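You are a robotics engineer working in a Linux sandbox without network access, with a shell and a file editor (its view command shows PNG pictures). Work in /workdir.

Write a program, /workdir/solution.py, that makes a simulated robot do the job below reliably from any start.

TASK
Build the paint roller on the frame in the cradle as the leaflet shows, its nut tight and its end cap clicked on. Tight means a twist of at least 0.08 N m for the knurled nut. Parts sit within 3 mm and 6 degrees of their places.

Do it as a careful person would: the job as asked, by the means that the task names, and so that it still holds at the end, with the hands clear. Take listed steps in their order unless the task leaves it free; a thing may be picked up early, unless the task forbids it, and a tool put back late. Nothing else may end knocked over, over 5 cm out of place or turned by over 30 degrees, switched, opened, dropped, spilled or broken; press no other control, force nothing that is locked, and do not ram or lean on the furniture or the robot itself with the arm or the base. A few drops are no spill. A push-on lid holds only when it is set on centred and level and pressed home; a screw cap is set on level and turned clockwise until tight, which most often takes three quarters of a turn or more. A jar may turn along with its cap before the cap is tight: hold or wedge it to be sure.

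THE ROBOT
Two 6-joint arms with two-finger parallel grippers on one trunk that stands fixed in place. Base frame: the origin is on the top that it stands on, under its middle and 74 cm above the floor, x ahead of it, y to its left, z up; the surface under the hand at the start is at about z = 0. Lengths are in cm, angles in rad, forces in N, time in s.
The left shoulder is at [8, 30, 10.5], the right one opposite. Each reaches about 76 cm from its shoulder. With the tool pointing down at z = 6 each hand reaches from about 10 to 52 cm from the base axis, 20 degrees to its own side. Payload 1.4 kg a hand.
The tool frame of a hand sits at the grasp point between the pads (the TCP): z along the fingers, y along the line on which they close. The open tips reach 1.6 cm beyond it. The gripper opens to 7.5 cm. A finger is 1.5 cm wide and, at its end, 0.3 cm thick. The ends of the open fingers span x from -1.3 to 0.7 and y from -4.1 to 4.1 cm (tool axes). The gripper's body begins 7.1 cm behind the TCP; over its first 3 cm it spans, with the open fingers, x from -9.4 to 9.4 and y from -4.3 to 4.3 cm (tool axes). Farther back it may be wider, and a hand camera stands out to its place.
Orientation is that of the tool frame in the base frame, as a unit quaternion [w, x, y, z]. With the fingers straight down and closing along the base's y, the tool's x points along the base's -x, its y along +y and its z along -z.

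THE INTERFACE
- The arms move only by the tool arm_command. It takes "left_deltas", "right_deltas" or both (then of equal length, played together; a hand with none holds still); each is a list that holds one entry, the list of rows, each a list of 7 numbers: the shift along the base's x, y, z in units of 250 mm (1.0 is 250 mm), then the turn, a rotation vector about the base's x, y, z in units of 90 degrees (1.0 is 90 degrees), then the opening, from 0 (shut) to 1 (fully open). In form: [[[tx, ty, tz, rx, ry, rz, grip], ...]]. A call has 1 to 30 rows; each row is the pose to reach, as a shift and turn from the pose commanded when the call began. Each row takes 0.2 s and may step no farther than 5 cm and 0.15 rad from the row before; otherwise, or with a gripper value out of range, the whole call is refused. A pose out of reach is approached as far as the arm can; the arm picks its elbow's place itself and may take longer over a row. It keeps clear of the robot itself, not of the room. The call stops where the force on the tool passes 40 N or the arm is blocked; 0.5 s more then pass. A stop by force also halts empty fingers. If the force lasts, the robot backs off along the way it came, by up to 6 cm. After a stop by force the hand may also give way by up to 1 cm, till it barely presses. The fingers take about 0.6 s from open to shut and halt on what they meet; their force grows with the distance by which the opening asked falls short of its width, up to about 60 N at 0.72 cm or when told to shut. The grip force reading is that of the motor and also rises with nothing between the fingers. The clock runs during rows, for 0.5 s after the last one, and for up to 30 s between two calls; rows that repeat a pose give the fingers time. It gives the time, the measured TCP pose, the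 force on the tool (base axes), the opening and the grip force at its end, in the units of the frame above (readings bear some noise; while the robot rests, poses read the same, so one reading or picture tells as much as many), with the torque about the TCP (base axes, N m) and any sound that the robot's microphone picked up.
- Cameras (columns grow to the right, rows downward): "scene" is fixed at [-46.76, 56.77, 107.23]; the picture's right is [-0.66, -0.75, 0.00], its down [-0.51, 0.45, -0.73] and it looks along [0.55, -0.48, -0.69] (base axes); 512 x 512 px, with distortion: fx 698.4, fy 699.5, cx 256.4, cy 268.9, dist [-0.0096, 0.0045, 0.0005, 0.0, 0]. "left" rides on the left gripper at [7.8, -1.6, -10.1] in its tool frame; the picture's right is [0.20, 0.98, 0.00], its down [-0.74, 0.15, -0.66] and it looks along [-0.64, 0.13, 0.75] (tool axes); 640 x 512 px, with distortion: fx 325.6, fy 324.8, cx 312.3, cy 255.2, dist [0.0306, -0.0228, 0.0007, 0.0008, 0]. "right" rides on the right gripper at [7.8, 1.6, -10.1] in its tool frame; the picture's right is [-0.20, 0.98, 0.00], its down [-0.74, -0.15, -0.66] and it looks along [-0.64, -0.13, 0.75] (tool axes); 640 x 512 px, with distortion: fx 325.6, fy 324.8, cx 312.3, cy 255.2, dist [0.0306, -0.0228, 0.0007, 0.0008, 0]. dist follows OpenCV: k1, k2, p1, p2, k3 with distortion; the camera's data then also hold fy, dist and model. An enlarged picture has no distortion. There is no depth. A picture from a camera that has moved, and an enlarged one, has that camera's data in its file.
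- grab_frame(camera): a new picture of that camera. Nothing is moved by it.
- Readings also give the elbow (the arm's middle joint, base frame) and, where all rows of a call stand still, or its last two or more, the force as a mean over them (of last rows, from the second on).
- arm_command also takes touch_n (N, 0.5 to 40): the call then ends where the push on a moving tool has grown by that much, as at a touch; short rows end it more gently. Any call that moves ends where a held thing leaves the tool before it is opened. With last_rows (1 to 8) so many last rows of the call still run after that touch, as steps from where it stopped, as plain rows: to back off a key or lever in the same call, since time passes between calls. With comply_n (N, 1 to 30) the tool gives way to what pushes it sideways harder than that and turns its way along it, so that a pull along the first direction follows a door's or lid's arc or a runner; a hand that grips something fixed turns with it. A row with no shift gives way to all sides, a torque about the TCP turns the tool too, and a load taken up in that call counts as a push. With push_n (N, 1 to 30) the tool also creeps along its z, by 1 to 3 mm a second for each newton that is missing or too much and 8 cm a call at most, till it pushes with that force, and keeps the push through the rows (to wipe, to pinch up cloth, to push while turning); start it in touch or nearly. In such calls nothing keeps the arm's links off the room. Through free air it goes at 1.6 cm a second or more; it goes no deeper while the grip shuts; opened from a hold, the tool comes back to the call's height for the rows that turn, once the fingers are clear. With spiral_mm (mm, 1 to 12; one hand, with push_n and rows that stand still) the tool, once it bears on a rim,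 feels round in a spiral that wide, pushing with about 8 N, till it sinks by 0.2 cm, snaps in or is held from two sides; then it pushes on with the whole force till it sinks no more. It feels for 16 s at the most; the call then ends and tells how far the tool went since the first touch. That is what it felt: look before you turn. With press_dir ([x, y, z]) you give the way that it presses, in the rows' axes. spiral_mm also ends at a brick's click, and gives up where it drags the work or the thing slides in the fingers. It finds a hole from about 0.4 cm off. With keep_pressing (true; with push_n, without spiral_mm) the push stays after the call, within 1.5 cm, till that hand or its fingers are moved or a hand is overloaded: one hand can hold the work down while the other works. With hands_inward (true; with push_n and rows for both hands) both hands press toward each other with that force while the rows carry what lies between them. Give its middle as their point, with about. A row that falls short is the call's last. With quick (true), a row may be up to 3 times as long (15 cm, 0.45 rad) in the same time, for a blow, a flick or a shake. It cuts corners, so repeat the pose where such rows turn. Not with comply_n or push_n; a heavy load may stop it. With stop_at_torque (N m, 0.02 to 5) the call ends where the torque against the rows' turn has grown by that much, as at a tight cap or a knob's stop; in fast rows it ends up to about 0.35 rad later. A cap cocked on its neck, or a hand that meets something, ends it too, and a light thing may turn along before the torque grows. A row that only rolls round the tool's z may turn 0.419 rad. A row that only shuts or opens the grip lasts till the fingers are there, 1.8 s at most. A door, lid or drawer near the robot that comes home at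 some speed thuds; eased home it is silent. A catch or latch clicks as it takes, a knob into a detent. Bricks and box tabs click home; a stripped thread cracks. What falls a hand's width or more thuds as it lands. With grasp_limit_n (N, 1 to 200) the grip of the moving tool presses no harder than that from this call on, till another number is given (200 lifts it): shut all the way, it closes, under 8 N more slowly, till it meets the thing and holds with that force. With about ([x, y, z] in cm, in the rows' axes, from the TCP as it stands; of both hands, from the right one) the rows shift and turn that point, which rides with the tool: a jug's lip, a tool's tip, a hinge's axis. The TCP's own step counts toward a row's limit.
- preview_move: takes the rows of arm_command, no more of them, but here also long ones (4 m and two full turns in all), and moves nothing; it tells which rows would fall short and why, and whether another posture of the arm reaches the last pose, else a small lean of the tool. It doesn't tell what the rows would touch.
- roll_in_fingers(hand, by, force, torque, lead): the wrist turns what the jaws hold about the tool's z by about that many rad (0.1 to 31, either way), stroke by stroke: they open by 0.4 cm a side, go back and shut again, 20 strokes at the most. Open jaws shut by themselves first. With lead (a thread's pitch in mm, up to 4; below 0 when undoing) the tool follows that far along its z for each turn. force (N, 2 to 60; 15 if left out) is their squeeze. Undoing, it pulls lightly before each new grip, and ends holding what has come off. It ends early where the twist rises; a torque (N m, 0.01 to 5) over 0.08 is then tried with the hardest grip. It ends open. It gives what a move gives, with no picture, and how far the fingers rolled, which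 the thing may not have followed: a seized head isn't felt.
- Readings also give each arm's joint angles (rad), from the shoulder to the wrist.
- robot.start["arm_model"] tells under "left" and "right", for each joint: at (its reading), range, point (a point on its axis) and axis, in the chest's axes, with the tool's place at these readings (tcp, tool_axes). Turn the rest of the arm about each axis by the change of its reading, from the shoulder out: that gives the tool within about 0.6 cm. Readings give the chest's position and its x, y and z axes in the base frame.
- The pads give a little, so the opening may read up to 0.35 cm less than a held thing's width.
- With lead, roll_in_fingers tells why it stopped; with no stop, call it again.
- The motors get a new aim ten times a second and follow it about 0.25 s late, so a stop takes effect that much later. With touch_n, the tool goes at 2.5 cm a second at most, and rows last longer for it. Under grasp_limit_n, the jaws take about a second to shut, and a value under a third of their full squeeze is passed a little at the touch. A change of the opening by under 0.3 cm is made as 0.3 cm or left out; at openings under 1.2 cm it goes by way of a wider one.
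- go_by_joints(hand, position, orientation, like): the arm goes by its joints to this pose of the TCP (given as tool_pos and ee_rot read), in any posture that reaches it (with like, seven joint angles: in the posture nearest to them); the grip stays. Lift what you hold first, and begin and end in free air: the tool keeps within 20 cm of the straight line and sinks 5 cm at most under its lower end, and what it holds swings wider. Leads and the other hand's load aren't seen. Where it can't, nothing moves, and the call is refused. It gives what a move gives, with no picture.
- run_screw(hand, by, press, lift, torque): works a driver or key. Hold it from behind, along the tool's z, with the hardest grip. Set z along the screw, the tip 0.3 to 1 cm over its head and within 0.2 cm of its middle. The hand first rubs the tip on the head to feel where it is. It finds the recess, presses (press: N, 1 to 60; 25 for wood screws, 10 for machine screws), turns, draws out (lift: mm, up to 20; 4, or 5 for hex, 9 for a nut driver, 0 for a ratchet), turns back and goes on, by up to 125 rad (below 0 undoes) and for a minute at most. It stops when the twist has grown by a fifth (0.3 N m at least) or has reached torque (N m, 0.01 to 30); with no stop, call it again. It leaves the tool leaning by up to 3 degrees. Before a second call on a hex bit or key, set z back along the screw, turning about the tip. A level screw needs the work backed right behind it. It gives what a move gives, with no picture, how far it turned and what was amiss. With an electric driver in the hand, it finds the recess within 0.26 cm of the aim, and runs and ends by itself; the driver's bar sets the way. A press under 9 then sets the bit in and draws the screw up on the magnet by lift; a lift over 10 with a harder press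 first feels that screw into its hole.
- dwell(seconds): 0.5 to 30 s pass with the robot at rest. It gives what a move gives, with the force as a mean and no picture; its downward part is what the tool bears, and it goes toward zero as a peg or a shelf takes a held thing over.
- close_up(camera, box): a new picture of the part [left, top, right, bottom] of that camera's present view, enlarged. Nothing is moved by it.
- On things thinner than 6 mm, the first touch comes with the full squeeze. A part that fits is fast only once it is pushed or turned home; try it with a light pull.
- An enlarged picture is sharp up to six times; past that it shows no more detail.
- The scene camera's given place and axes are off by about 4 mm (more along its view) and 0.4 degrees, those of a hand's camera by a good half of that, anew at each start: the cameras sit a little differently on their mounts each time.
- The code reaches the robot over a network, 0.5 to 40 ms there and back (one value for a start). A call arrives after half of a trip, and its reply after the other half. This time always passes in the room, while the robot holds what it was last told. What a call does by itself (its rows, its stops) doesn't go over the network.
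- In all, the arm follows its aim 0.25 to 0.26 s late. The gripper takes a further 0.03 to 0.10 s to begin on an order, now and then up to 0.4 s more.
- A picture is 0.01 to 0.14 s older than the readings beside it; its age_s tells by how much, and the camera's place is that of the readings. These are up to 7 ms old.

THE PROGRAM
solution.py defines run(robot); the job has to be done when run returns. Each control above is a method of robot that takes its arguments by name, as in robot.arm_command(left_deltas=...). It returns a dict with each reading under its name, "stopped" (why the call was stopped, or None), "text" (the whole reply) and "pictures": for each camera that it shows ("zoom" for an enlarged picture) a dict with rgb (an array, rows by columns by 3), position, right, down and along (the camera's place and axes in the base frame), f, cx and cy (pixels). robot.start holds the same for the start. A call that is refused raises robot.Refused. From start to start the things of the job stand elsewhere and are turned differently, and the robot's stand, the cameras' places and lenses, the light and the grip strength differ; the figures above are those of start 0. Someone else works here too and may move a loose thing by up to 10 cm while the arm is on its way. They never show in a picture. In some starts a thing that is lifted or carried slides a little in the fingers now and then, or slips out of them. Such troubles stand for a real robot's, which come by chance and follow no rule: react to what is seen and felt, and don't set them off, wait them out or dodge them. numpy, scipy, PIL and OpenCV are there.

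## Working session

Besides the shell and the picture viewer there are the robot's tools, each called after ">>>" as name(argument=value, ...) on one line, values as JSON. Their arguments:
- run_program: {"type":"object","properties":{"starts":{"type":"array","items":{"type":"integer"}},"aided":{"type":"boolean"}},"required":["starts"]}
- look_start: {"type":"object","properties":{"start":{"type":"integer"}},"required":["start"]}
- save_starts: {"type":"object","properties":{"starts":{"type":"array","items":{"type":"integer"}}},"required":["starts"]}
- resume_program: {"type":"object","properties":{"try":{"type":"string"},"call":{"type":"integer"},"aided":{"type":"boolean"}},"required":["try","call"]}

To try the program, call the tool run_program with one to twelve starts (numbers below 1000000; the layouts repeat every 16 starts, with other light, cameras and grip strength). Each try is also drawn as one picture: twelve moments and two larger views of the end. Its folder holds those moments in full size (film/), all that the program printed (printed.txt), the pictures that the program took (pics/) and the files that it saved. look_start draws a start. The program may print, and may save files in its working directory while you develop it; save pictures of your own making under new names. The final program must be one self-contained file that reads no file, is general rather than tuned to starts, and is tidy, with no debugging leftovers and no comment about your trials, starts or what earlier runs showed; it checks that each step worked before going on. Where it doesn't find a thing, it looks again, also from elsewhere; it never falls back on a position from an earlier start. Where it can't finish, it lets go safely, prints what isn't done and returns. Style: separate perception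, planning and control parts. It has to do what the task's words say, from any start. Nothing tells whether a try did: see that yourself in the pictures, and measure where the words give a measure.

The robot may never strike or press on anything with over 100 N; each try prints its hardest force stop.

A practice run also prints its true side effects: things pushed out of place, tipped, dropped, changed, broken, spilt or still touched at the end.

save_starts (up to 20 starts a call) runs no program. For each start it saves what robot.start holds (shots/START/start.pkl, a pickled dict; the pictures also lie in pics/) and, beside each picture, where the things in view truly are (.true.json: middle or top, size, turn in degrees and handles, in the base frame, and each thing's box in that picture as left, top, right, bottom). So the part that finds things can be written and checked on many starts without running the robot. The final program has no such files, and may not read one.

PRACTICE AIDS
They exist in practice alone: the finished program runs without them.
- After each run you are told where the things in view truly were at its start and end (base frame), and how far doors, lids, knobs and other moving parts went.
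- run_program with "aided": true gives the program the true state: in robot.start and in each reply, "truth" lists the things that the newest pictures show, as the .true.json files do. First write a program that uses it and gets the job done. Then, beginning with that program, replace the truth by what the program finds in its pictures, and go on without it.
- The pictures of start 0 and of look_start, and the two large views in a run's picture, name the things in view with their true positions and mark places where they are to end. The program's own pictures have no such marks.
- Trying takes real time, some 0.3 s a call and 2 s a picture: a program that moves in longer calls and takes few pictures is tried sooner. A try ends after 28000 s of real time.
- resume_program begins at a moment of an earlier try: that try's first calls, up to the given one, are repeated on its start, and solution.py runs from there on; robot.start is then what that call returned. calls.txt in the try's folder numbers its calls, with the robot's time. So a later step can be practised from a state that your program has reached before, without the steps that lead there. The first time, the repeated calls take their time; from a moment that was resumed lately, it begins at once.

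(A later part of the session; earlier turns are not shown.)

```bash
cd /workdir; cat dev/t2.py dev/r.py dev/build.py
```

```text
import pickle,base64
np.set_printoptions(precision=2,suppress=True,linewidth=170)
NAMES={'spindle collar':COLLAR,'flanged roller hub':FLANGED_HUB,'roller cage':CAGE,'plain roller hub':PLAIN_HUB,'knurled nut':NUT,'roller sleeve':SLEEVE,'roller end cap':CAP}
KINDS={k.name:k for k in NAMES.values()}
OUT=open('out.txt','w'); N=[0]; PIC=[0]
def say(*a): print(N[0],*[('%.2f'%x if isinstance(x,float) else x) for x in a],file=OUT,flush=True)
_call=Link.call
CALLS=open('calls.pkl','wb'); PICS=open('views.pkl','wb')
def call(self,name,**k):
    r=_call(self,name,**k); N[0]+=1
    pickle.dump((name,k,{a:b for a,b in r.items() if a!='pictures'}),CALLS); CALLS.flush()
    if 'sound' in r or 'icrophone' in r['text']: say('  SOUND',r.get('sound'),r['text'][-200:])
    if 'truth' in r: self.truth=r['truth']
    return r
Link.call=call
def keep(v,arm,tag,**k):
    pickle.dump(dict(n=N[0],tag=tag,side=arm.side,rgb=v.rgb.astype(np.uint8),camera=v.camera,focal=v.focal,centre=v.centre,dist=v.distortion,mount=arm.mount,opening=arm.opening,**k),PICS); PICS.flush()
def green(v):
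    r,g,b=v.smooth.transpose(2,0,1)
    return cv2.GaussianBlur(((g>1.3*r+3)&(g>1.15*b)).astype(np.float32),(0,0),2)*0.15
def up(z): return pose([0,0,z])
class J:
    def __init__(s,robot):
        s.link=Link(robot); s.arms=[Arm(s.link,h) for h in('left','right')]
        truth=s.link.truth=robot.start['truth']
        fr=[t for t in truth if t['name']=='roller frame'][0]; s.W=pose([fr['centre'][0]-11.2,fr['centre'][1],0])
        s.parts=[(NAMES[t['name']],np.array([*t['centre'][:2],0.])) for t in truth if t['name'] in NAMES]
        s.stack=[]; s.held=None; s.S=s.W
        for arm,sg in zip(s.arms,(1,-1)):
            v=arm.lens; v.camera=np.eye(4)
            P,sup=fit(v,hand_shape(arm.opening),inverse(arm.mount),spread_about(arm.mount,.25,.15*DEG)); arm.mount=inverse(P)
            for p,tilt,dy in (([20,sg*16,23],30,0),([34,sg*12,19],18,.6),([22,sg*7,22],22,-.3),([22,sg*26,21],30,.7)):
                s.go(arm,pose(p,tool_axes(arm.chain.bearing(p)-sg*dy,tilt*DEG)),settle=False); s.sight(arm)
            arm.park=arm.tool
    def save(s,name):
        d=dict(W=s.W,S=s.S,parts=[(k.name,p) for k,p in s.parts],stack=[(k.name,z) for k,z in s.stack],held=s.held and (s.held[0].name,s.held[1]),n=N[0],
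          start={k:v for k,v in s.link.robot.start.items() if k!='truth'},
          arms=[dict(mount=a.mount,grip=a.grip,wound=a.wound,park=a.park,err={k:v for k,v in vars(a.errors).items() if k!='chain'}) for a in s.arms])
        if hasattr(s,'start0'): d['start']=s.start0
        pickle.dump(d,open(f'state_{name}.pkl','wb')); say('SAVED',name)
    @staticmethod
    def load(robot,path):
        d=pickle.load(open(path,'rb')); s=J.__new__(J); s.link=Link(robot); now=s.link.reading; s.link.reading=dict(d['start']); s.start0=d['start']
        s.arms=[Arm(s.link,h) for h in('left','right')]; s.link.reading.update(now); N[0]=d['n']
        s.W=d['W']; s.S=d['S']; s.parts=[(KINDS[k],p) for k,p in d['parts']]; s.stack=[(KINDS[k],z) for k,z in d['stack']]; s.held=d['held'] and (KINDS[d['held'][0]],d['held'][1])
        for a,e in zip(s.arms,d['arms']):
            vars(a.errors).update(e.pop('err')); vars(a).update(e)
        return s
    def cloud(s,skip=None):
        W=s.W
        pts=[carry(W,np.vstack([np.linspace(a,b,max(2,int(np.linalg.norm(np.subtract(a,b))/.7))) for a,b in CRADLE.lines])),
          carry(W,cylinder_points(.3,3,16.4)),carry(W@pose([10.8,0,9.5],turn_onto(EZ,EX)),cylinder_points(1.3,0,12)),
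          cylinder_points(6,0,12,1.5),cylinder_points(3.5,12,40,1.5)]
        pts+=[cylinder_points(k.radius,0,k.height)+p for i,(k,p) in enumerate(s.parts) if i!=skip]
        pts+=[carry(W,cylinder_points(k.radius,z,z+k.height)) for k,z in s.stack]
        return np.vstack(pts)
    def go(s,arm,T,settle=True):
        load=Hull(carry(s.held[1],s.held[0].hull.corners)) if s.held else None
        q=arm.angles_for(T); path=Space(arm,s.cloud(),arm.opening,load).route(q); st=arm.follow(path)
        if settle: arm.settle(T,.15,2)
        m=untwist(inverse(T)@arm.tool); say('go',arm.side,len(path),st,'margin',arm.chain.margin(q)/DEG,m[:3],m[3:]/DEG)
    def covers(s,arm): return [(k.shape,s.W@up(z)) for k,z in s.stack]+([(s.held[0].shape,arm.tool@s.held[1])] if s.held else [])
    def sight(s,arm):
        v=arm.look(); T0=arm.tool
        P,sup=fit(v,CRADLE,s.W,carry_twists(inverse(s.W)@T0,arm.errors.spread(arm.angles)),s.covers(arm),[(HANDLE,green(v))])
        T=s.W@inverse(P)@T0; d=untwist(inverse(T0)@T); say('sight',arm.side,sup,d[:3],d[3:]/DEG); keep(v,arm,'cradle',P=P)
        if sup>.5: arm.errors.learn(arm.angles,inverse(arm.read)@T)
    def see(s,arm,k,P,spread,covers=()):
        v=arm.look(carry(P,[0,0,k.height/2]),max(k.height,2*k.radius)*1.25+2)
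        Q,sup=fit(v,k.shape,P,spread,covers); d=untwist(inverse(P)@Q); keep(v,arm,k.name,P=Q)
        say('see',k.name,sup,d[:3],d[3:]/DEG); return Q,sup
    def pick(s,k,tilt):
        i=[i for i,(kk,p) in enumerate(s.parts) if kk is k][0]; p=s.parts[i][1]; arm=s.arms[int(p[1]<1)]
        for a in s.arms:
            if a is not arm and np.linalg.norm(a.tool[:3,3]-a.park[:3,3])>2: s.go(a,a.park,False)
        opening=min(7.5,k.width+2.4); arm.set_opening(opening)
        for attempt in range(3):
            sp=Space(arm,s.cloud(i),opening); best=None
            for d in np.arange(-90,91,15)*DEG:
                T=grasp_pose(k,p,arm.chain.bearing(p)+d,tilt)
                if min(arm.chain.margin(arm.angles_for(up(z)@T)) for z in(0,8))<5*DEG: continue
                c=min(sp.clearance(up(z)@T,False) for z in(0,2,4,6,8,10))
                if best is None or min(c,2.5)-.5*abs(d)>best[0]: best=(min(c,2.5)-.5*abs(d),arm.chain.bearing(p)+d,c,d/DEG)
            say('grasp',k.name,*best[2:]); hd=best[1]; hover=k.height-k.fingertips+2
            s.go(arm,up(hover)@grasp_pose(k,p,hd,tilt)); s.sight(arm)
            P,sup=s.see(arm,k,pose(p),spread_about(np.eye(4),(.3,.3,.3),(.3*DEG,.3*DEG,0)))
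            if sup>.55: break
            robot=s.link; robot.call('grab_frame',camera='scene')
            p=min((np.array([*t['centre'][:2],0.]) for t in robot.truth if NAMES.get(t['name']) is k),key=lambda x:np.linalg.norm(x-p)); s.parts[i]=(k,p)
        for z in (.6,0):
            T=up(z)@grasp_pose(k,P[:3,3],hd,tilt); arm.lower_to(T)
            P,sup=s.see(arm,k,pose(P[:3,3]),spread_about(np.eye(4),(.1,.1,.1),(.3*DEG,.3*DEG,0)))
            m=untwist(inverse(grasp_pose(k,P[:3,3],hd,tilt))@arm.tool); say('  at',m[:3],m[3:]/DEG,arm.force)
        G=inverse(arm.tool)@P
        arm.set_opening(0,grasp_limit_n=15 if k is SLEEVE else 35); say('shut',arm.opening,s.link.reading[arm.side+'_grasp_force'])
        ax=G[:3,2]*[1,0,1]; G=pose(G[:3,3]*[1,0,1],turn_onto(G[:3,2],unit(ax))@G[:3,:3])
        G[:3,:3]=np.c_[np.cross(EY,G[:3,2]),EY,G[:3,2]]
        s.held=(k,G); del s.parts[i]
        arm.move(up(4)@arm.tool); s.inhand(arm,.15,2)
        return arm
    def inhand(s,arm,sh,an):
        k,G=s.held; mid=up(min(k.height/2+k.fingertips/2,k.fingertips+1.5))
        P,sup=s.see(arm,k,arm.tool@G,spread_about(mid,(sh,.04,sh),(.5*DEG,an*DEG,0)))
        if sup>.4: s.held=(k,inverse(arm.tool)@P)
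        say('  inhand',s.held[1][:3,3],s.held[1][:3,2],arm.opening)
    def over(s,arm,z):
        G=s.held[1]; p=carry(s.S,[0,0,z])
        return pose(p,turn_onto(EZ,s.S[:3,2])@turn(arm.chain.bearing(p)*EZ))@inverse(G)
    def rel(s,arm):
        P=inverse(s.over(arm,0)@s.held[1])@arm.tool@s.held[1]; m=untwist(P); say('  rel',m[:3],m[3:]/DEG,'F',arm.force); return m
    def spindle(s,arm,sd=1.):
        v=arm.look(carry(s.S,[0,0,15.3]),6)
        spr=sd*np.c_[spread_about(up(6),(.1,.03,.02),(.8*DEG,.3*DEG,0))]
        P,sup=fit(v,SPINDLE,s.W if sd==1 else s.S,spr,s.covers(arm)); keep(v,arm,'spindle',P=P)
        say('spindle',sup,carry(inverse(s.W)@P,[0,0,16.4]),turn_vector(P[:3,:3])/DEG)
        if sup>.5: s.S=P
    def align(s,arm):
        k=s.held[0]; T=s.over(arm,SPINDLE_TIP+min(k.radius+.6,2.8)); q=arm.angles_for(T)
        s.go(arm,arm.tool_at(arm.chain.limited(q,3*DEG)),False); s.sight(arm); s.spindle(arm); s.inhand(arm,.1,1)
        for i in range(3):
            arm.lower_to(s.over(arm,SPINDLE_TIP+.5)); s.sight(arm); m=s.rel(arm)
            if np.hypot(*m[:2])<.25: break
        s.spindle(arm,.4); s.rel(arm)
    def thread(s,arm):
        k=s.held[0]; seat=SHOULDER+sum(kk.height for kk,z in s.stack)
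        for attempt in range(3):
            s.align(arm)
            arm.lower_to(s.over(arm,SPINDLE_TIP+.5),1.1); s.sight(arm); s.inhand(arm,.1,1); m=s.rel(arm)
            if m[2]<SPINDLE_TIP-.35: break
            arm.move(up(2)@arm.tool)
        sp=Space(arm,carry(s.W,[[0,0,z] for z in np.arange(4.4,16.5,.5)]),7.5); z=seat+.15; sp.solids=sp.solids[8:]
        while sp.clearance(s.over(arm,z))<.9: z+=.25
        say('down to',z,'seat',seat)
        for zz in np.linspace(SPINDLE_TIP-.6,z,4)[1:]: say(arm.move(s.over(arm,zz),.5,touch_n=10)); s.rel(arm)
        s.inhand(arm,.1,1)
        arm.set_opening(k.width+2); s.held=None
        T=arm.tool; arm.move(up(19.5-T[2,3])@T); s.sight(arm)
        P,sup=s.see(arm,k,s.W@up(seat),spread_about(np.eye(4),(.05,.05,.3),(1*DEG,1*DEG,0)),s.covers(arm)+[(SPINDLE,s.S)])
        s.stack.append((k,seat)); say('truth',[(t['centre'],t['tilt']) for t in s.link.truth if NAMES.get(t['name']) is k or 'frame' in t['name']])
def tn(j): return [(t['centre'],t['yaw'],t['tilt']) for t in j.link.truth if 'nut' in t['name'] or 'frame' in t['name']]
def arc(arm,T,p,a0,a1,dz=0,step=.1):
    path=[arm.angles]
    for sh in eased(abs(a1-a0)/step):
        path.append(arm.angles_for(up(dz*sh)@pose(p)@pose((0,0,0),turn((a0+(a1-a0)*sh)*EZ))@pose(-p)@T,path[-1]))
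    say('   margin',min(arm.chain.margin(q) for q in path)/DEG)
    return [arm.chain.limited(q) for q in path[1:]]
def run(robot):
    j=J.load(robot,'/workdir/runs/011_start7/state_nut.pkl'); arm=j.arms[1]; o=j.arms[0]
    arm.lower_to(j.over(arm,SPINDLE_TIP+.5)); j.sight(arm); j.rel(arm)
    arm.lower_to(j.over(arm,SPINDLE_TIP+.5),1.1); j.sight(arm); j.inhand(arm,.1,1); m=j.rel(arm); say(tn(j))
    S=carry(j.S,[0,0,16])
    keep(o.look(S,7),o,'x')
    for i in range(3):
        arm.move(up(-.25)@arm.tool); j.sight(arm); m=j.rel(arm); say(tn(j))
        if arm.force[2]>6: break
    keep(o.look(S,7),o,'x'); j.save('set')
    for i in range(3):
        st=arm.follow(arc(arm,arm.tool,S,0,-20*DEG)); j.sight(arm); m=j.rel(arm); say(st,tn(j),arm._reading('moment'))
    keep(o.look(S,7),o,'x')
import sys,glob
src=''.join(open(f).read() for f in sorted(glob.glob('/workdir/dev/p[0-9]_*.py')))
for f in sys.argv[1:]: src+='\n\n'+open('/workdir/dev/'+f).read()
open('/workdir/solution.py','w').write(src)
compile(src,'solution.py','exec'); print(len(src.splitlines()),'lines')
```

```bash
cd /workdir; cat runs/011_start7/out.txt | cut -c1-200 | head -150; cat runs/012_start7/out.txt | cut -c1-250; cat dev/show.py dev/dv.py dev/cmp.py
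```

```text
1 go left 16 None margin 12.78 [0.12 0.04 0.06] [-0.07 -0.01  0.72]
2 sight left 0.77 [-0.22 -0.35 -0.27] [-0.5  -0.63 -0.33]
3 go left 9 None margin 10.81 [-0.12  0.1  -0.08] [ 0.16 -0.39 -1.45]
4 sight left 0.76 [-0.07 -0.06  0.14] [-0.26  0.06  0.05]
5 go left 8 None margin 11.31 [-0.07 -0.15  0.02] [ 0.61 -0.35  1.45]
6 sight left 0.73 [-0.01  0.07  0.09] [ 0.07  0.38 -0.01]
7 go left 13 None margin 3.98 [ 0.19 -0.07 -0.04] [-0.28 -0.43 -1.83]
8 sight left 0.82 [-0.06  0.03 -0.09] [-0.39 -0.24 -0.01]
9 go right 16 None margin 12.74 [0.13 0.01 0.01] [-0.13  0.36  0.1 ]
10 sight right 0.88 [ 0.04 -0.22  0.05] [ 0.06  1.42 -2.98]
11 go right 9 None margin 12.72 [-0.04 -0.14  0.06] [ 0.39 -0.59  0.7 ]
12 sight right 0.90 [-0.04 -0.13 -0.07] [ 0.14 -0.16  0.14]
13 go right 8 None margin 12.78 [ 0.14 -0.03  0.14] [-0.38  0.02 -1.68]
14 sight right 0.85 [-0.   -0.1   0.21] [-0.    0.44 -0.15]
15 go right 13 None margin 4.40 [-0.08 -0.32 -0.22] [ 1.47 -0.4   1.01]
16 sight right 0.90 [-0.14 -0.05 -0.16] [ 0.21 -0.81 -0.15]
17 grasp collar 2.63 30.00
20 go right 14 None margin 43.70 [-0.22 -0.15 -0.08] [ 0.61 -0.26 -0.09]
21 sight right 0.94 [ 0.05 -0.32 -0.06] [-0.06 -0.1   0.33]
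22 see collar 0.84 [0.1  0.02 0.11] [-0.28  0.07  0.  ]
24 see collar 0.87 [-0.07  0.02 -0.05] [-0.3   0.18 -0.  ]
24   at [-0.04  0.16 -0.48] [-0.3  0.1  0.4] [-0.6  0.3  1.2]
26 see collar 0.87 [ 0.02 -0.03 -0.01] [-0.29  0.24  0.  ]
26   at [ 0.02 -0.06 -0.01] [-0.07  0.25 -0.15] [0.5 0.  1.5]
27 shut 1.68 32.30
29 see collar 0.92 [0.02 0.03 0.1 ] [-0.03  0.25  0.  ]
29   inhand [0.21 0.03 1.76] [-0.28  0.   -0.96] 1.68
30 go right 18 None margin 11.19 [-0.01  0.35  0.11] [-0.44  0.06 -0.45]
31 sight right 0.83 [0.22 0.04 0.02] [-0.24  0.28  0.05]
32 spindle 0.97 [-0.02  0.06 16.41] [-0.2   0.31  0.  ]
33 see collar 0.91 [-0.  0.  0.] [-0.03  0.06 -0.  ]
33   inhand [0.21 0.03 1.75] [-0.28  0.   -0.96] 1.68
35 sight right 0.83 [ 0.04 -0.05  0.05] [0.01 0.07 0.01]
35   rel [-0.26 -0.14 16.78] [-0.01  0.93 -0.22] F [1.5 2.2 2.3]
37 sight right 0.81 [ 0.02 -0.01 -0.  ] [-0.03  0.03 -0.07]
37   rel [ 0.03  0.03 16.97] [-0.05 -0.22 -0.19] F [2.3 2.9 1.7]
38 spindle 0.98 [ 0.02  0.04 16.41] [-0.12  0.31 -0.  ]
38   rel [ 0.03  0.08 16.97] [-0.09 -0.15 -0.13] F [2.3 2.9 1.7]
40 sight right 0.84 [0.01 0.05 0.01] [ 0.05  0.04 -0.1 ]
41 see collar 0.90 [ 0. -0. -0.] [ 0.   -0.01  0.  ]
41   inhand [0.21 0.03 1.76] [-0.28  0.   -0.96] 1.68
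41   rel [-0.05 -0.01 15.76] [-0.15  0.14  0.05] F [1.7 2.1 1.2]
41 down to 9.15 seat 4.00
42 None
42   rel [-0.07 -0.07 13.52] [ 0.03 -0.09 -0.28] F [0.8 3.3 1.1]
43 None
43   rel [ 0.13  0.18 11.56] [ 0.1  -0.32  0.14] F [0.5 1.1 0.8]
44 None
44   rel [-0.12 -0.17  9.02] [ 0.03  0.14 -0.19] F [0.7 1.6 1.5]
45 see collar 0.83 [-0.  0.  0.] [ 0.01 -0.   -0.  ]
45   inhand [0.21 0.03 1.76] [-0.28  0.   -0.96] 1.68
48 sight right 0.79 [-0.13  0.01 -0.04] [ 0.04 -0.14  0.11]
49 see collar 0.95 [0.09 0.16 0.29] [ 0.95 -0.01 -0.  ]
49 truth [([25.1, 1.0, 4.4], 1), ([40.1, 10.5, 0.5], 0), ([36.2, 0.9, 9.3], 1)]
49 SAVED 0
50 go right 19 None margin 5.41 [ 0.14 -0.16 -0.06] [0.63 0.68 0.21]
51 grasp flanged hub 2.14 0.00
52 go left 20 None margin 43.32 [ 0.13  0.05 -0.01] [-0.15  0.25 -0.13]
53 sight left 0.65 [-0.12  0.01  0.04] [ 0.26  0.23 -0.33]
54 see flanged hub 0.87 [0.02 0.07 0.18] [0.62 0.42 0.  ]
56 see flanged hub 0.84 [ 0.04 -0.36 -0.04] [ 0.26  0.33 -0.  ]
56   at [-0.21  0.02 -0.64] [ 0.28 -0.33 -0.09] [0.7 0.4 1.7]
58 see flanged hub 0.85 [-0.02 -0.01  0.01] [ 0.16  0.25 -0.  ]
58   at [0.   0.07 0.02] [ 0.05 -0.29  0.1 ] [0.6 0.4 1. ]
59 shut 3.58 31.50
61 see flanged hub 0.85 [0.03 0.   0.09] [-0.57 -0.06  0.  ]
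61   inhand [0.37 0.   2.17] [-0.28  0.01 -0.96] 3.58
62 go left 13 None margin 5.66 [-0.06 -0.02  0.06] [ 0.26  0.05 -0.33]
63 sight left 0.71 [-0.   -0.01  0.03] [0.05 0.14 0.34]
64 spindle 0.90 [ 0.05 -0.25 16.39] [ 1.43 -0.25 -0.  ]
65 see flanged hub 0.85 [ 0. -0.  0.] [-0.02 -0.04  0.  ]
65   inhand [ 0.37 -0.    2.17] [-0.28  0.01 -0.96] 3.58
67 sight left 0.74 [0.05 0.12 0.06] [ 0.13  0.09 -0.3 ]
67   rel [-0.23  0.06 16.8 ] [ 0.04  0.83 -0.86] F [ 1.4 -1.6  2. ]
68 spindle 0.97 [ 0.04 -0.26 16.39] [ 1.45 -0.25 -0.  ]
68   rel [-0.23  0.08 16.8 ] [ 0.03  0.81 -0.83] F [ 1.4 -1.6  2. ]
70 sight left 0.74 [ 0.03  0.01 -0.07] [ 0.03 -0.11  0.04]
71 see flanged hub 0.87 [-0. -0.  0.] [ 0.03 -0.07 -0.  ]
71   inhand [ 0.37 -0.    2.17] [-0.28  0.01 -0.96] 3.58
71   rel [-0.17 -0.   16.3 ] [-0.01 -0.83 -0.57] F [ 0.8 -1.3  8.2]
73 go left 1 None margin 3.84 [-0.22  0.13  0.11] [-0.08 -0.13 -0.39]
74 sight left 0.74 [-0.05 -0.08 -0.02] [ 0.06 -0.04  0.1 ]
75 spindle 0.63 [-0.03 -0.26 16.39] [ 1.37 -0.05 -0.  ]
76 see flanged hub 0.85 [ 0.  0. -0.] [ 0.   -0.01 -0.  ]
76   inhand [ 0.37 -0.    2.17] [-0.28  0.01 -0.96] 3.58
78 sight left 0.74 [0.02 0.08 0.09] [-0.04  0.19 -0.08]
78   rel [-0.48  0.05 16.77] [-0.    1.4  -0.53] F [ 1.5 -2.2  1.7]
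80 sight left 0.74 [ 0.02 -0.01 -0.01] [-0.1   0.01 -0.05]
80   rel [ 0.01 -0.04 16.91] [ 0.03 -0.2  -0.46] F [ 1.9 -2.5  1.4]
81 spindle 0.93 [ 0.04 -0.25 16.4 ] [ 1.33 -0.02 -0.  ]
81   rel [-0.02 -0.1  16.91] [ 0.08 -0.18 -0.55] F [ 1.9 -2.5  1.4]
83 sight left 0.77 [-0.01 -0.   -0.07] [ 0.05 -0.08  0.12]
84 see flanged hub 0.86 [-0.  0.  0.] [ 0.03 -0.04 -0.  ]
84   inhand [ 0.37 -0.    2.17] [-0.28  0.01 -0.96] 3.58
84   rel [-0.13 -0.08 16.29] [-0.09 -0.52 -0.44] F [ 0.3 -0.4  9.4]
86 go left 1 None margin 3.91 [-0.12  0.02  0.  ] [-0.34 -0.28 -0.2 ]
87 sight left 0.73 [-0.05 -0.03  0.  ] [ 0.13  0.01 -0.04]
88 spindle 0.60 [-0.06 -0.27 16.39] [ 1.42 -0.07 -0.  ]
89 see flanged hub 0.86 [ 0.  0. -0.] [ 0.01 -0.02  0.  ]
89   inhand [ 0.37 -0.    2.17] [-0.28  0.01 -0.96] 3.58
91 sight left 0.74 [0.04 0.01 0.05] [-0.01  0.17  0.06]
91   rel [-0.46  0.06 16.69] [-0.01  1.4  -0.74] F [ 2.7 -2.4  2.1]
93 sight left 0.75 [0.02 0.02 0.03] [ 0.01 -0.04 -0.15]
93   rel [-0.   -0.02 16.88] [-0.05 -0.2  -0.34] F [ 2.5 -2.6  1. ]
94 spindle 0.95 [ 0.04 -0.25 16.4 ] [ 1.31 -0.01 -0.  ]
94   rel [-0.04 -0.13 16.88] [ 0.06 -0.14 -0.46] F [ 2.5 -2.6  1. ]
96 sight left 0.77 [ 0.01 -0.   -0.02] [-0.07 -0.04  0.16]
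97 see flanged hub 0.86 [-0.  0.  0.] [ 0.02  0.01 -0.  ]
97   inhand [ 0.37 -0.    2.17] [-0.28  0.01 -0.96] 3.58
97   rel [ 0.05  0.01 15.75] [ 0.11 -0.06 -0.45] F [ 1.4 -2.1  2.2]
97 down to 8.80 seat 4.90
98 None
98   rel [-0.09  0.02 13.54] [-0.07  0.23 -0.32] F [ 1.1 -2.6  1.7]
99 None
99   rel [-0.07  0.13 11.25] [ 0.11  0.07 -0.03] F [ 0.7 -0.6  1.5]
100 None
100   rel [ 0.09 -0.24  8.77] [-0.09 -0.21 -0.31] F [ 1.4 -1.6  0.7]
101 see flanged hub 0.82 [-0.  0. -0.] [0.01 0.02 0.  ]
101   inhand [ 0.37 -0.    2.17] [-0.28  0.01 -0.96] 3.58
104 sight left 0.72 [ 0.01  0.04 -0.03] [-0.18 -0.17 -0.11]
105 see flanged hub 0.88 [ 0.13 -0.26 -0.  ] [ 1.02 -0.25 -0.  ]
105 truth [([24.9, 0.9, 5.8], 1), ([36.1, 0.9, 9.3], 1)]
105 SAVED 1
106 go left 18 None margin 4.31 [ 0.29  0.19 -0.23] [-0.29  1.01 -0.34]
107 grasp cage 3.35 0.00
109 go right 12 None margin 39.27 [-0.01  0.01 -0.01] [ 0.27 -0.4  -0.06]
110 sight right 0.93 [ 0.26 -0.1   0.01] [ 0.53  0.13 -0.13]
111 see cage 0.80 [-0.03 -0.    0.12] [ 0.26 -0.19 -0.  ]
113 see cage 0.64 [-0.03  0.13  0.04] [ 0.01 -0.22 -0.  ]
113   at [ 0.01  0.04 -0.52] [-0.35  0.39  0.07] [ 0.8 -0.2  1.5]
115 see cage 0.65 [ 0.03 -0.03 -0.01] [ 0.03 -0.22 -0.  ]
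115   at [-0.07 -0.03 -0.06] [ 0.26  0.2  -0.04] [ 0.4 -0.5  1.6]
116 shut 3.48 33.60
118 see cage 0.67 [0.04 0.01 0.17] [ 0.1   0.01 -0.  ]
118   inhand [1.04 0.01 3.25] [-0.32 -0.   -0.95] 3.46
119 go right 12 None margin 9.34 [ 0.02 -0.01  0.06] [0.22 0.02 0.2 ]
120 sight right 0.83 [ 0.01 -0.07 -0.01] [0.07 0.19 0.18]
121 spindle 0.94 [ 0.09 -0.16 16.39] [ 0.72 -0.26 -0.  ]
122 see cage 0.69 [-0.  0.  0.] [ 0.   -0.01 -0.  ]
122   inhand [1.04 0.01 3.24] [-0.32 -0.   -0.95] 3.46
124 sight right 0.86 [0.01 0.02 0.04] [-0.28  0.06 -0.06]
124   rel [-0.19  0.19 16.7 ] [0.58 0.78 0.54] F [1.5 2.2 1.7]
126 sight right 0.85 [ 0.01  0.05 -0.  ] [-0.03  0.06 -0.06]
126   rel [-0.12 -0.04 16.95] [ 0.15 -0.06 -0.02] F [2.3 3.7 1.8]
127 spindle 0.74 [-0.03 -0.11 16.39] [ 0.46 -0.34 -0.  ]
127   rel [-0.1  -0.16 16.95] [ 0.35 -0.24 -0.13] F [2.3 3.7 1.8]
129 sight right 0.84 [ 0.01 -0.03  0.01] [-0.04 -0.03  0.03]
130 see cage 0.68 [ 0. -0.  0.] [-0.02 -0.04 -0.  ]
130   inhand [1.04 0.01 3.24] [-0.32 -0.   -0.95] 3.46
130   rel [ 0.08 -0.03 15.81] [-0.04  0.19 -0.01] F [2.  1.9 1.7]
226 sight right 0.85 [ 0.02  0.02 -0.01] [ 0.06 -0.04 -0.05]
226   rel [-0.    0.01 16.93] [-0.02 -0.   -0.07] F [1.  1.7 1.5]
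228 sight right 0.85 [ 0.03 -0.    0.02] [-0.1   0.01 -0.02]
229 see nut 0.87 [-0.01  0.    0.01] [-0.03  0.07 -0.  ]
229   inhand [0.21 0.04 1.79] [-0.28  0.   -0.96] 2.32
229   rel [-0.16  0.03 15.71] [ 0.12  0.18 -0.17] F [2.  1.9 1.6]
229 [([25.0, 0.9, 15.9], 12.0, 1), ([36.2, 1.0, 9.3], 0.0, 1)]
232 sight right 0.86 [ 0.02  0.06 -0.01] [-0.15 -0.02 -0.09]
232   rel [-0.19  0.03 15.45] [ 0.15  0.21 -0.16] F [1.7 2.8 1.5]
232 [([25.0, 0.9, 15.6], 12.0, 1), ([36.2, 1.0, 9.3], 0.0, 1)]
234 sight right 0.87 [ 0.03 -0.07 -0.01] [ 0.09 -0.05  0.08]
234   rel [-0.16  0.03 15.31] [ 0.17  0.11 -0.15] F [2.9 2.9 0.4]
234 [([25.0, 1.0, 15.5], 12.0, 1), ([36.2, 1.0, 9.3], 0.0, 1)]
236 sight right 0.86 [-0.02 -0.01  0.02] [ 0.1  -0.   -0.01]
236   rel [-0.2   0.06 14.9 ] [ 0.19  0.3  -0.16] F [1.2 2.4 0.4]
236 [([24.9, 0.9, 15.1], 12.0, 0), ([36.2, 1.0, 9.3], 0.0, 1)]
237 SAVED set
237    margin 18.47
239 sight right 0.76 [0.01 0.03 0.03] [ 0.06 -0.1  -0.05]
239   rel [-0.03  0.17 15.01] [ -0.32   0.16 -19.51] F [-0.8 -2.9 -3.4]
239 None [([25.0, 1.0, 15.2], -8.0, 0), ([36.2, 1.0, 9.3], 0.0, 0)] [0.03 0.02 0.01]
239    margin 14.56
241 sight right 0.72 [-0.04 -0.05  0.17] [-0.07 -0.2   0.22]
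241   rel [ 0.09  0.09 14.82] [ -0.29  -0.24 -39.54] F [-0.5 -0.9 -0.2]
241 None [([25.0, 1.0, 15.2], -27.0, 0), ([36.3, 1.0, 9.3], 0.0, 0)] [0.02 0.01 0.07]
241    margin 9.62
243 sight right 0.81 [ 0.05 -0.01  0.08] [ 0.16 -0.19  0.07]
243   rel [ 0.12  0.1  14.78] [ -0.83  -0.39 -59.62] F [-1.3 -2.3 -3.4]
243 None [([25.1, 1.0, 15.2], -48.0, 0), ([36.3, 1.0, 9.3], 0.0, 0)] [0.04 0.04 0.01]
# show.py RUN cols n1 n2 ... : overlays of kept views
import sys; sys.path.insert(0,'/workdir/dev')
from dv import *
L=load('p0','p1','p2','p3'); globals().update(L)
K={k.name:k.shape for k in L.values() if type(k).__name__=='Kind'}; K['cradle']=CRADLE
K['spindle']=SPINDLE
run=glob.glob(f'/workdir/runs/{sys.argv[1]}*')[0]; ims=[]
vs=stream(run+'/views.pkl')
for n in sys.argv[3:]:
    es=[e for e in vs if e['n']==int(n)]
    if not es: print('no',n); continue
    v=mkview(L,es[0]); items=[]
    for e,c in zip(es,[(0,255,255),(255,0,255),(255,255,0),(255,0,0)]*3):
        if e.get('P') is None or e['tag'] not in K: continue
        P=inverse(e['camera'])@e['P']; items.append((Outline(v,K[e['tag']],P,spacing=9).drawn(P)[0],c))
    im=overlay(v,items,1)
    if es[0]['side']!='scene': im=np.ascontiguousarray(im[::-1,::-1])
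    cv2.putText(im,str(n),(3,14),0,0.5,(255,0,255),1); ims.append(im)
sheet(ims,'/tmp/a.png',int(sys.argv[2]))
import pickle,glob,json,time,os
import numpy as np, cv2
from PIL import Image
np.set_printoptions(precision=3,suppress=True,linewidth=170)
def load(*names):
    g={}
    src=''.join(open(f).read() for n in names for f in sorted(glob.glob(f'/workdir/dev/{n}*.py')))
    exec(compile(src,'lib','exec'),g); return g
def overlay(view,items,scale=2,crop=None,label=''):
    im=cv2.resize(view.rgb.clip(0,255).astype(np.uint8),None,fx=scale,fy=scale,interpolation=cv2.INTER_CUBIC)
    for px,col in items:
        for u,v in px: cv2.circle(im,(int(round(((u+.5)*scale-.5)*8)),int(round(((v+.5)*scale-.5)*8))),8,col,-1,cv2.LINE_AA,3)
    if crop is not None: im=np.ascontiguousarray(im[int(crop[1]*scale):int(crop[3]*scale),int(crop[0]*scale):int(crop[2]*scale)])
    cv2.putText(im,label,(3,14),0,0.5,(255,0,255),1)
    return im
def sheet(ims,out,cols):
    w=max(i.shape[1] for i in ims); h=max(i.shape[0] for i in ims)
    m=np.zeros((h*((len(ims)+cols-1)//cols),w*cols,3),np.uint8)
    for k,i in enumerate(ims): m[k//cols*h:k//cols*h+i.shape[0],k%cols*w:k%cols*w+i.shape[1]]=i
    Image.fromarray(m).save(out)
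def all_edges(L,shape,eye,step):
    h=shape.hides; shape.hides=lambda e,p,m: np.zeros(len(p),bool)
    P,T=shape.edges(eye,step); del shape.hides
    return P,T
def bundle(L,build,D,free,items,iters=5,reach=(3,2.5,2,2,2),sig=0.1,verbose=True):
    """items: dict(view,P,spread,covers,[arg]); refines dims D[free] and poses."""
    D=dict(D); D0=dict(D)
    for it in range(iters):
        cache={}
        def shapes(arg):
            if arg not in cache:
                a=() if arg is None else (arg,)
                cache[arg]=(build(D,*a),[build({**D,k:D[k]+1e-4},*a) for k in free])
            return cache[arg]
        H=np.eye(len(free))/sig**2; b=np.array([(D0[k]-D[k])/sig**2 for k in free]); back=[]; rms=[]
        for e in items:
            S,Sk=shapes(e.get('arg'))
            v,P=e['view'],e['P']; eye=L['inverse'](P)[:3,3]
            o=L['Outline'](v,S,P,e.get('covers',()),spacing=4)
            step=4*max(np.linalg.norm(eye),8)/v.focal[0]
            A,_=all_edges(L,S,eye,step)
            from scipy.spatial import cKDTree
            idx=cKDTree(A).query(o.points)[1]
            r=reach[min(it,len(reach)-1)]*e.get('rs',1)
            miss,J,w=o.equations(P,r)
            K=np.zeros((len(miss),len(free)))
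            for j,s in enumerate(Sk):
                B,_=all_edges(L,s,eye,step)
                if len(B)==len(A): K[:,j]=(J[:,:3]*(B-A)[idx]).sum(1)/1e-4
            w=w/(1+(miss/(r/3))**2)**2/e.get('rs',1)**2
            J=J@e['spread']; g=np.linalg.pinv(e['spread'])@L['untwist'](L['inverse'](e['guess'])@P) if 'guess' in e else np.zeros(J.shape[1])
            N=np.linalg.inv(J.T@(J*w[:,None])+np.eye(J.shape[1])); C=K.T@(J*w[:,None]); bj=J.T@(w*miss)-g
            H+=K.T@(K*w[:,None])-C@N@C.T; b+=K.T@(w*miss)-C@N@bj
            back.append((N,C,bj)); rms.append(np.sqrt((w*miss**2).sum()/w.sum()))
        x=np.linalg.solve(H,b)
        for k,d in zip(free,x): D[k]+=d
        for e,(N,C,bj) in zip(items,back): e['P']=e['P']@L['twist'](e['spread']@N@(bj-C.T@x))
        if verbose: print(it,'rms',np.mean(rms).round(3),'step',np.abs(x).max().round(3))
    sd=np.sqrt(np.diag(np.linalg.inv(H)))
    print(', '.join('%s=%.3f(%d)'%(k,D[k],1000*s) for k,s in zip(free,sd)))
    return D
def stream(path):
    f=open(path,'rb'); out=[]
    while True:
        try: out.append(pickle.load(f))
        except EOFError: return out
def mkview(L,e):
    v=L['View'](dict(rgb=e['rgb'],right=e['camera'][:3,0],down=e['camera'][:3,1],along=e['camera'][:3,2],position=e['camera'][:3,3],f=e['focal'][0],fy=e['focal'][1],cx=e['centre'][0],cy=e['centre'][1],dist=e['dist']))
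    if e.get('mount') is not None: v.covers=[(L['hand_shape'](e['opening']),L['inverse'](e['mount']))]
    return v
import sys; sys.path.insert(0,'/workdir/dev')
from dv import *
np.set_printoptions(precision=2)
L=load('p0','p1','p2','p3'); globals().update(L)
K={k.name:k for k in L.values() if type(k).__name__=='Kind'}
run=glob.glob(f'/workdir/runs/{sys.argv[1]}*')[0]; c=stream(run+'/calls.pkl'); vs=stream(run+'/views.pkl')
for e in vs:
    if e['tag'] in K:
        p=carry(e['P'],[0,0,K[e['tag']].height/2]); t=min(c[e['n']-1][2]['truth'],key=lambda t:np.linalg.norm(p-t['centre'])+(e['tag'].split()[-1] not in t['name'])*9)
        ray=unit(p-e['camera'][:3,3]); d=p-t['centre']
        print(e['n'],e['tag'][:6],e['side'][0],np.array(t['centre']),d,'along %.2f'%(d@ray),end=' | ' if e['n']%1 else '\n')
```

```bash
cd /workdir; ls start0/pics shots shots/0 shots/0/pics runs/012_start7 runs/012_start7/film | head -90; cat runs/012_start7/calls.txt | tail -25 | cut -c1-200
```

```text
runs/012_start7:
calls.pkl
calls.txt
film
film.png
out.txt
pics
printed.txt
solution.py
state_set.pkl
views.pkl

runs/012_start7/film:
00_0s.png
01_21s.png
02_40s.png
03_68s.png
04_87s.png
05_108s.png
06_128s.png
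07_153s.png
08_185s.png
09_236s.png
10_284s.png
11_320s.png

shots:
0
1
10
11
12
13
14
15
2
3
4
5
6
7
8
9

shots/0:
pics
start.pkl

shots/0/pics:
000_left.json
000_left.png
000_left.true.json
000_right.json
000_right.png
000_right.true.json
000_scene.json
000_scene.png
000_scene.true.json

start0/pics:
000_left.json
000_left.png
000_right.json
000_right.png
000_scene.json
000_scene.png
220 299.3 s close_up
221 299.6 s close_up
222 302.5 s arm_command
223 302.5 s grab_frame
224 303.0 s close_up
225 305.6 s arm_command
226 305.6 s grab_frame
227 309.8 s arm_command
228 309.8 s grab_frame
229 310.3 s close_up
230 310.7 s close_up
231 311.4 s arm_command
232 311.4 s grab_frame
233 312.8 s arm_command
234 312.8 s grab_frame
235 314.1 s arm_command
236 314.1 s grab_frame
237 314.7 s close_up
238 316.2 s arm_command
239 316.2 s grab_frame
240 318.2 s arm_command
241 318.2 s grab_frame
242 320.1 s arm_command
243 320.1 s grab_frame
244 320.4 s close_up
```

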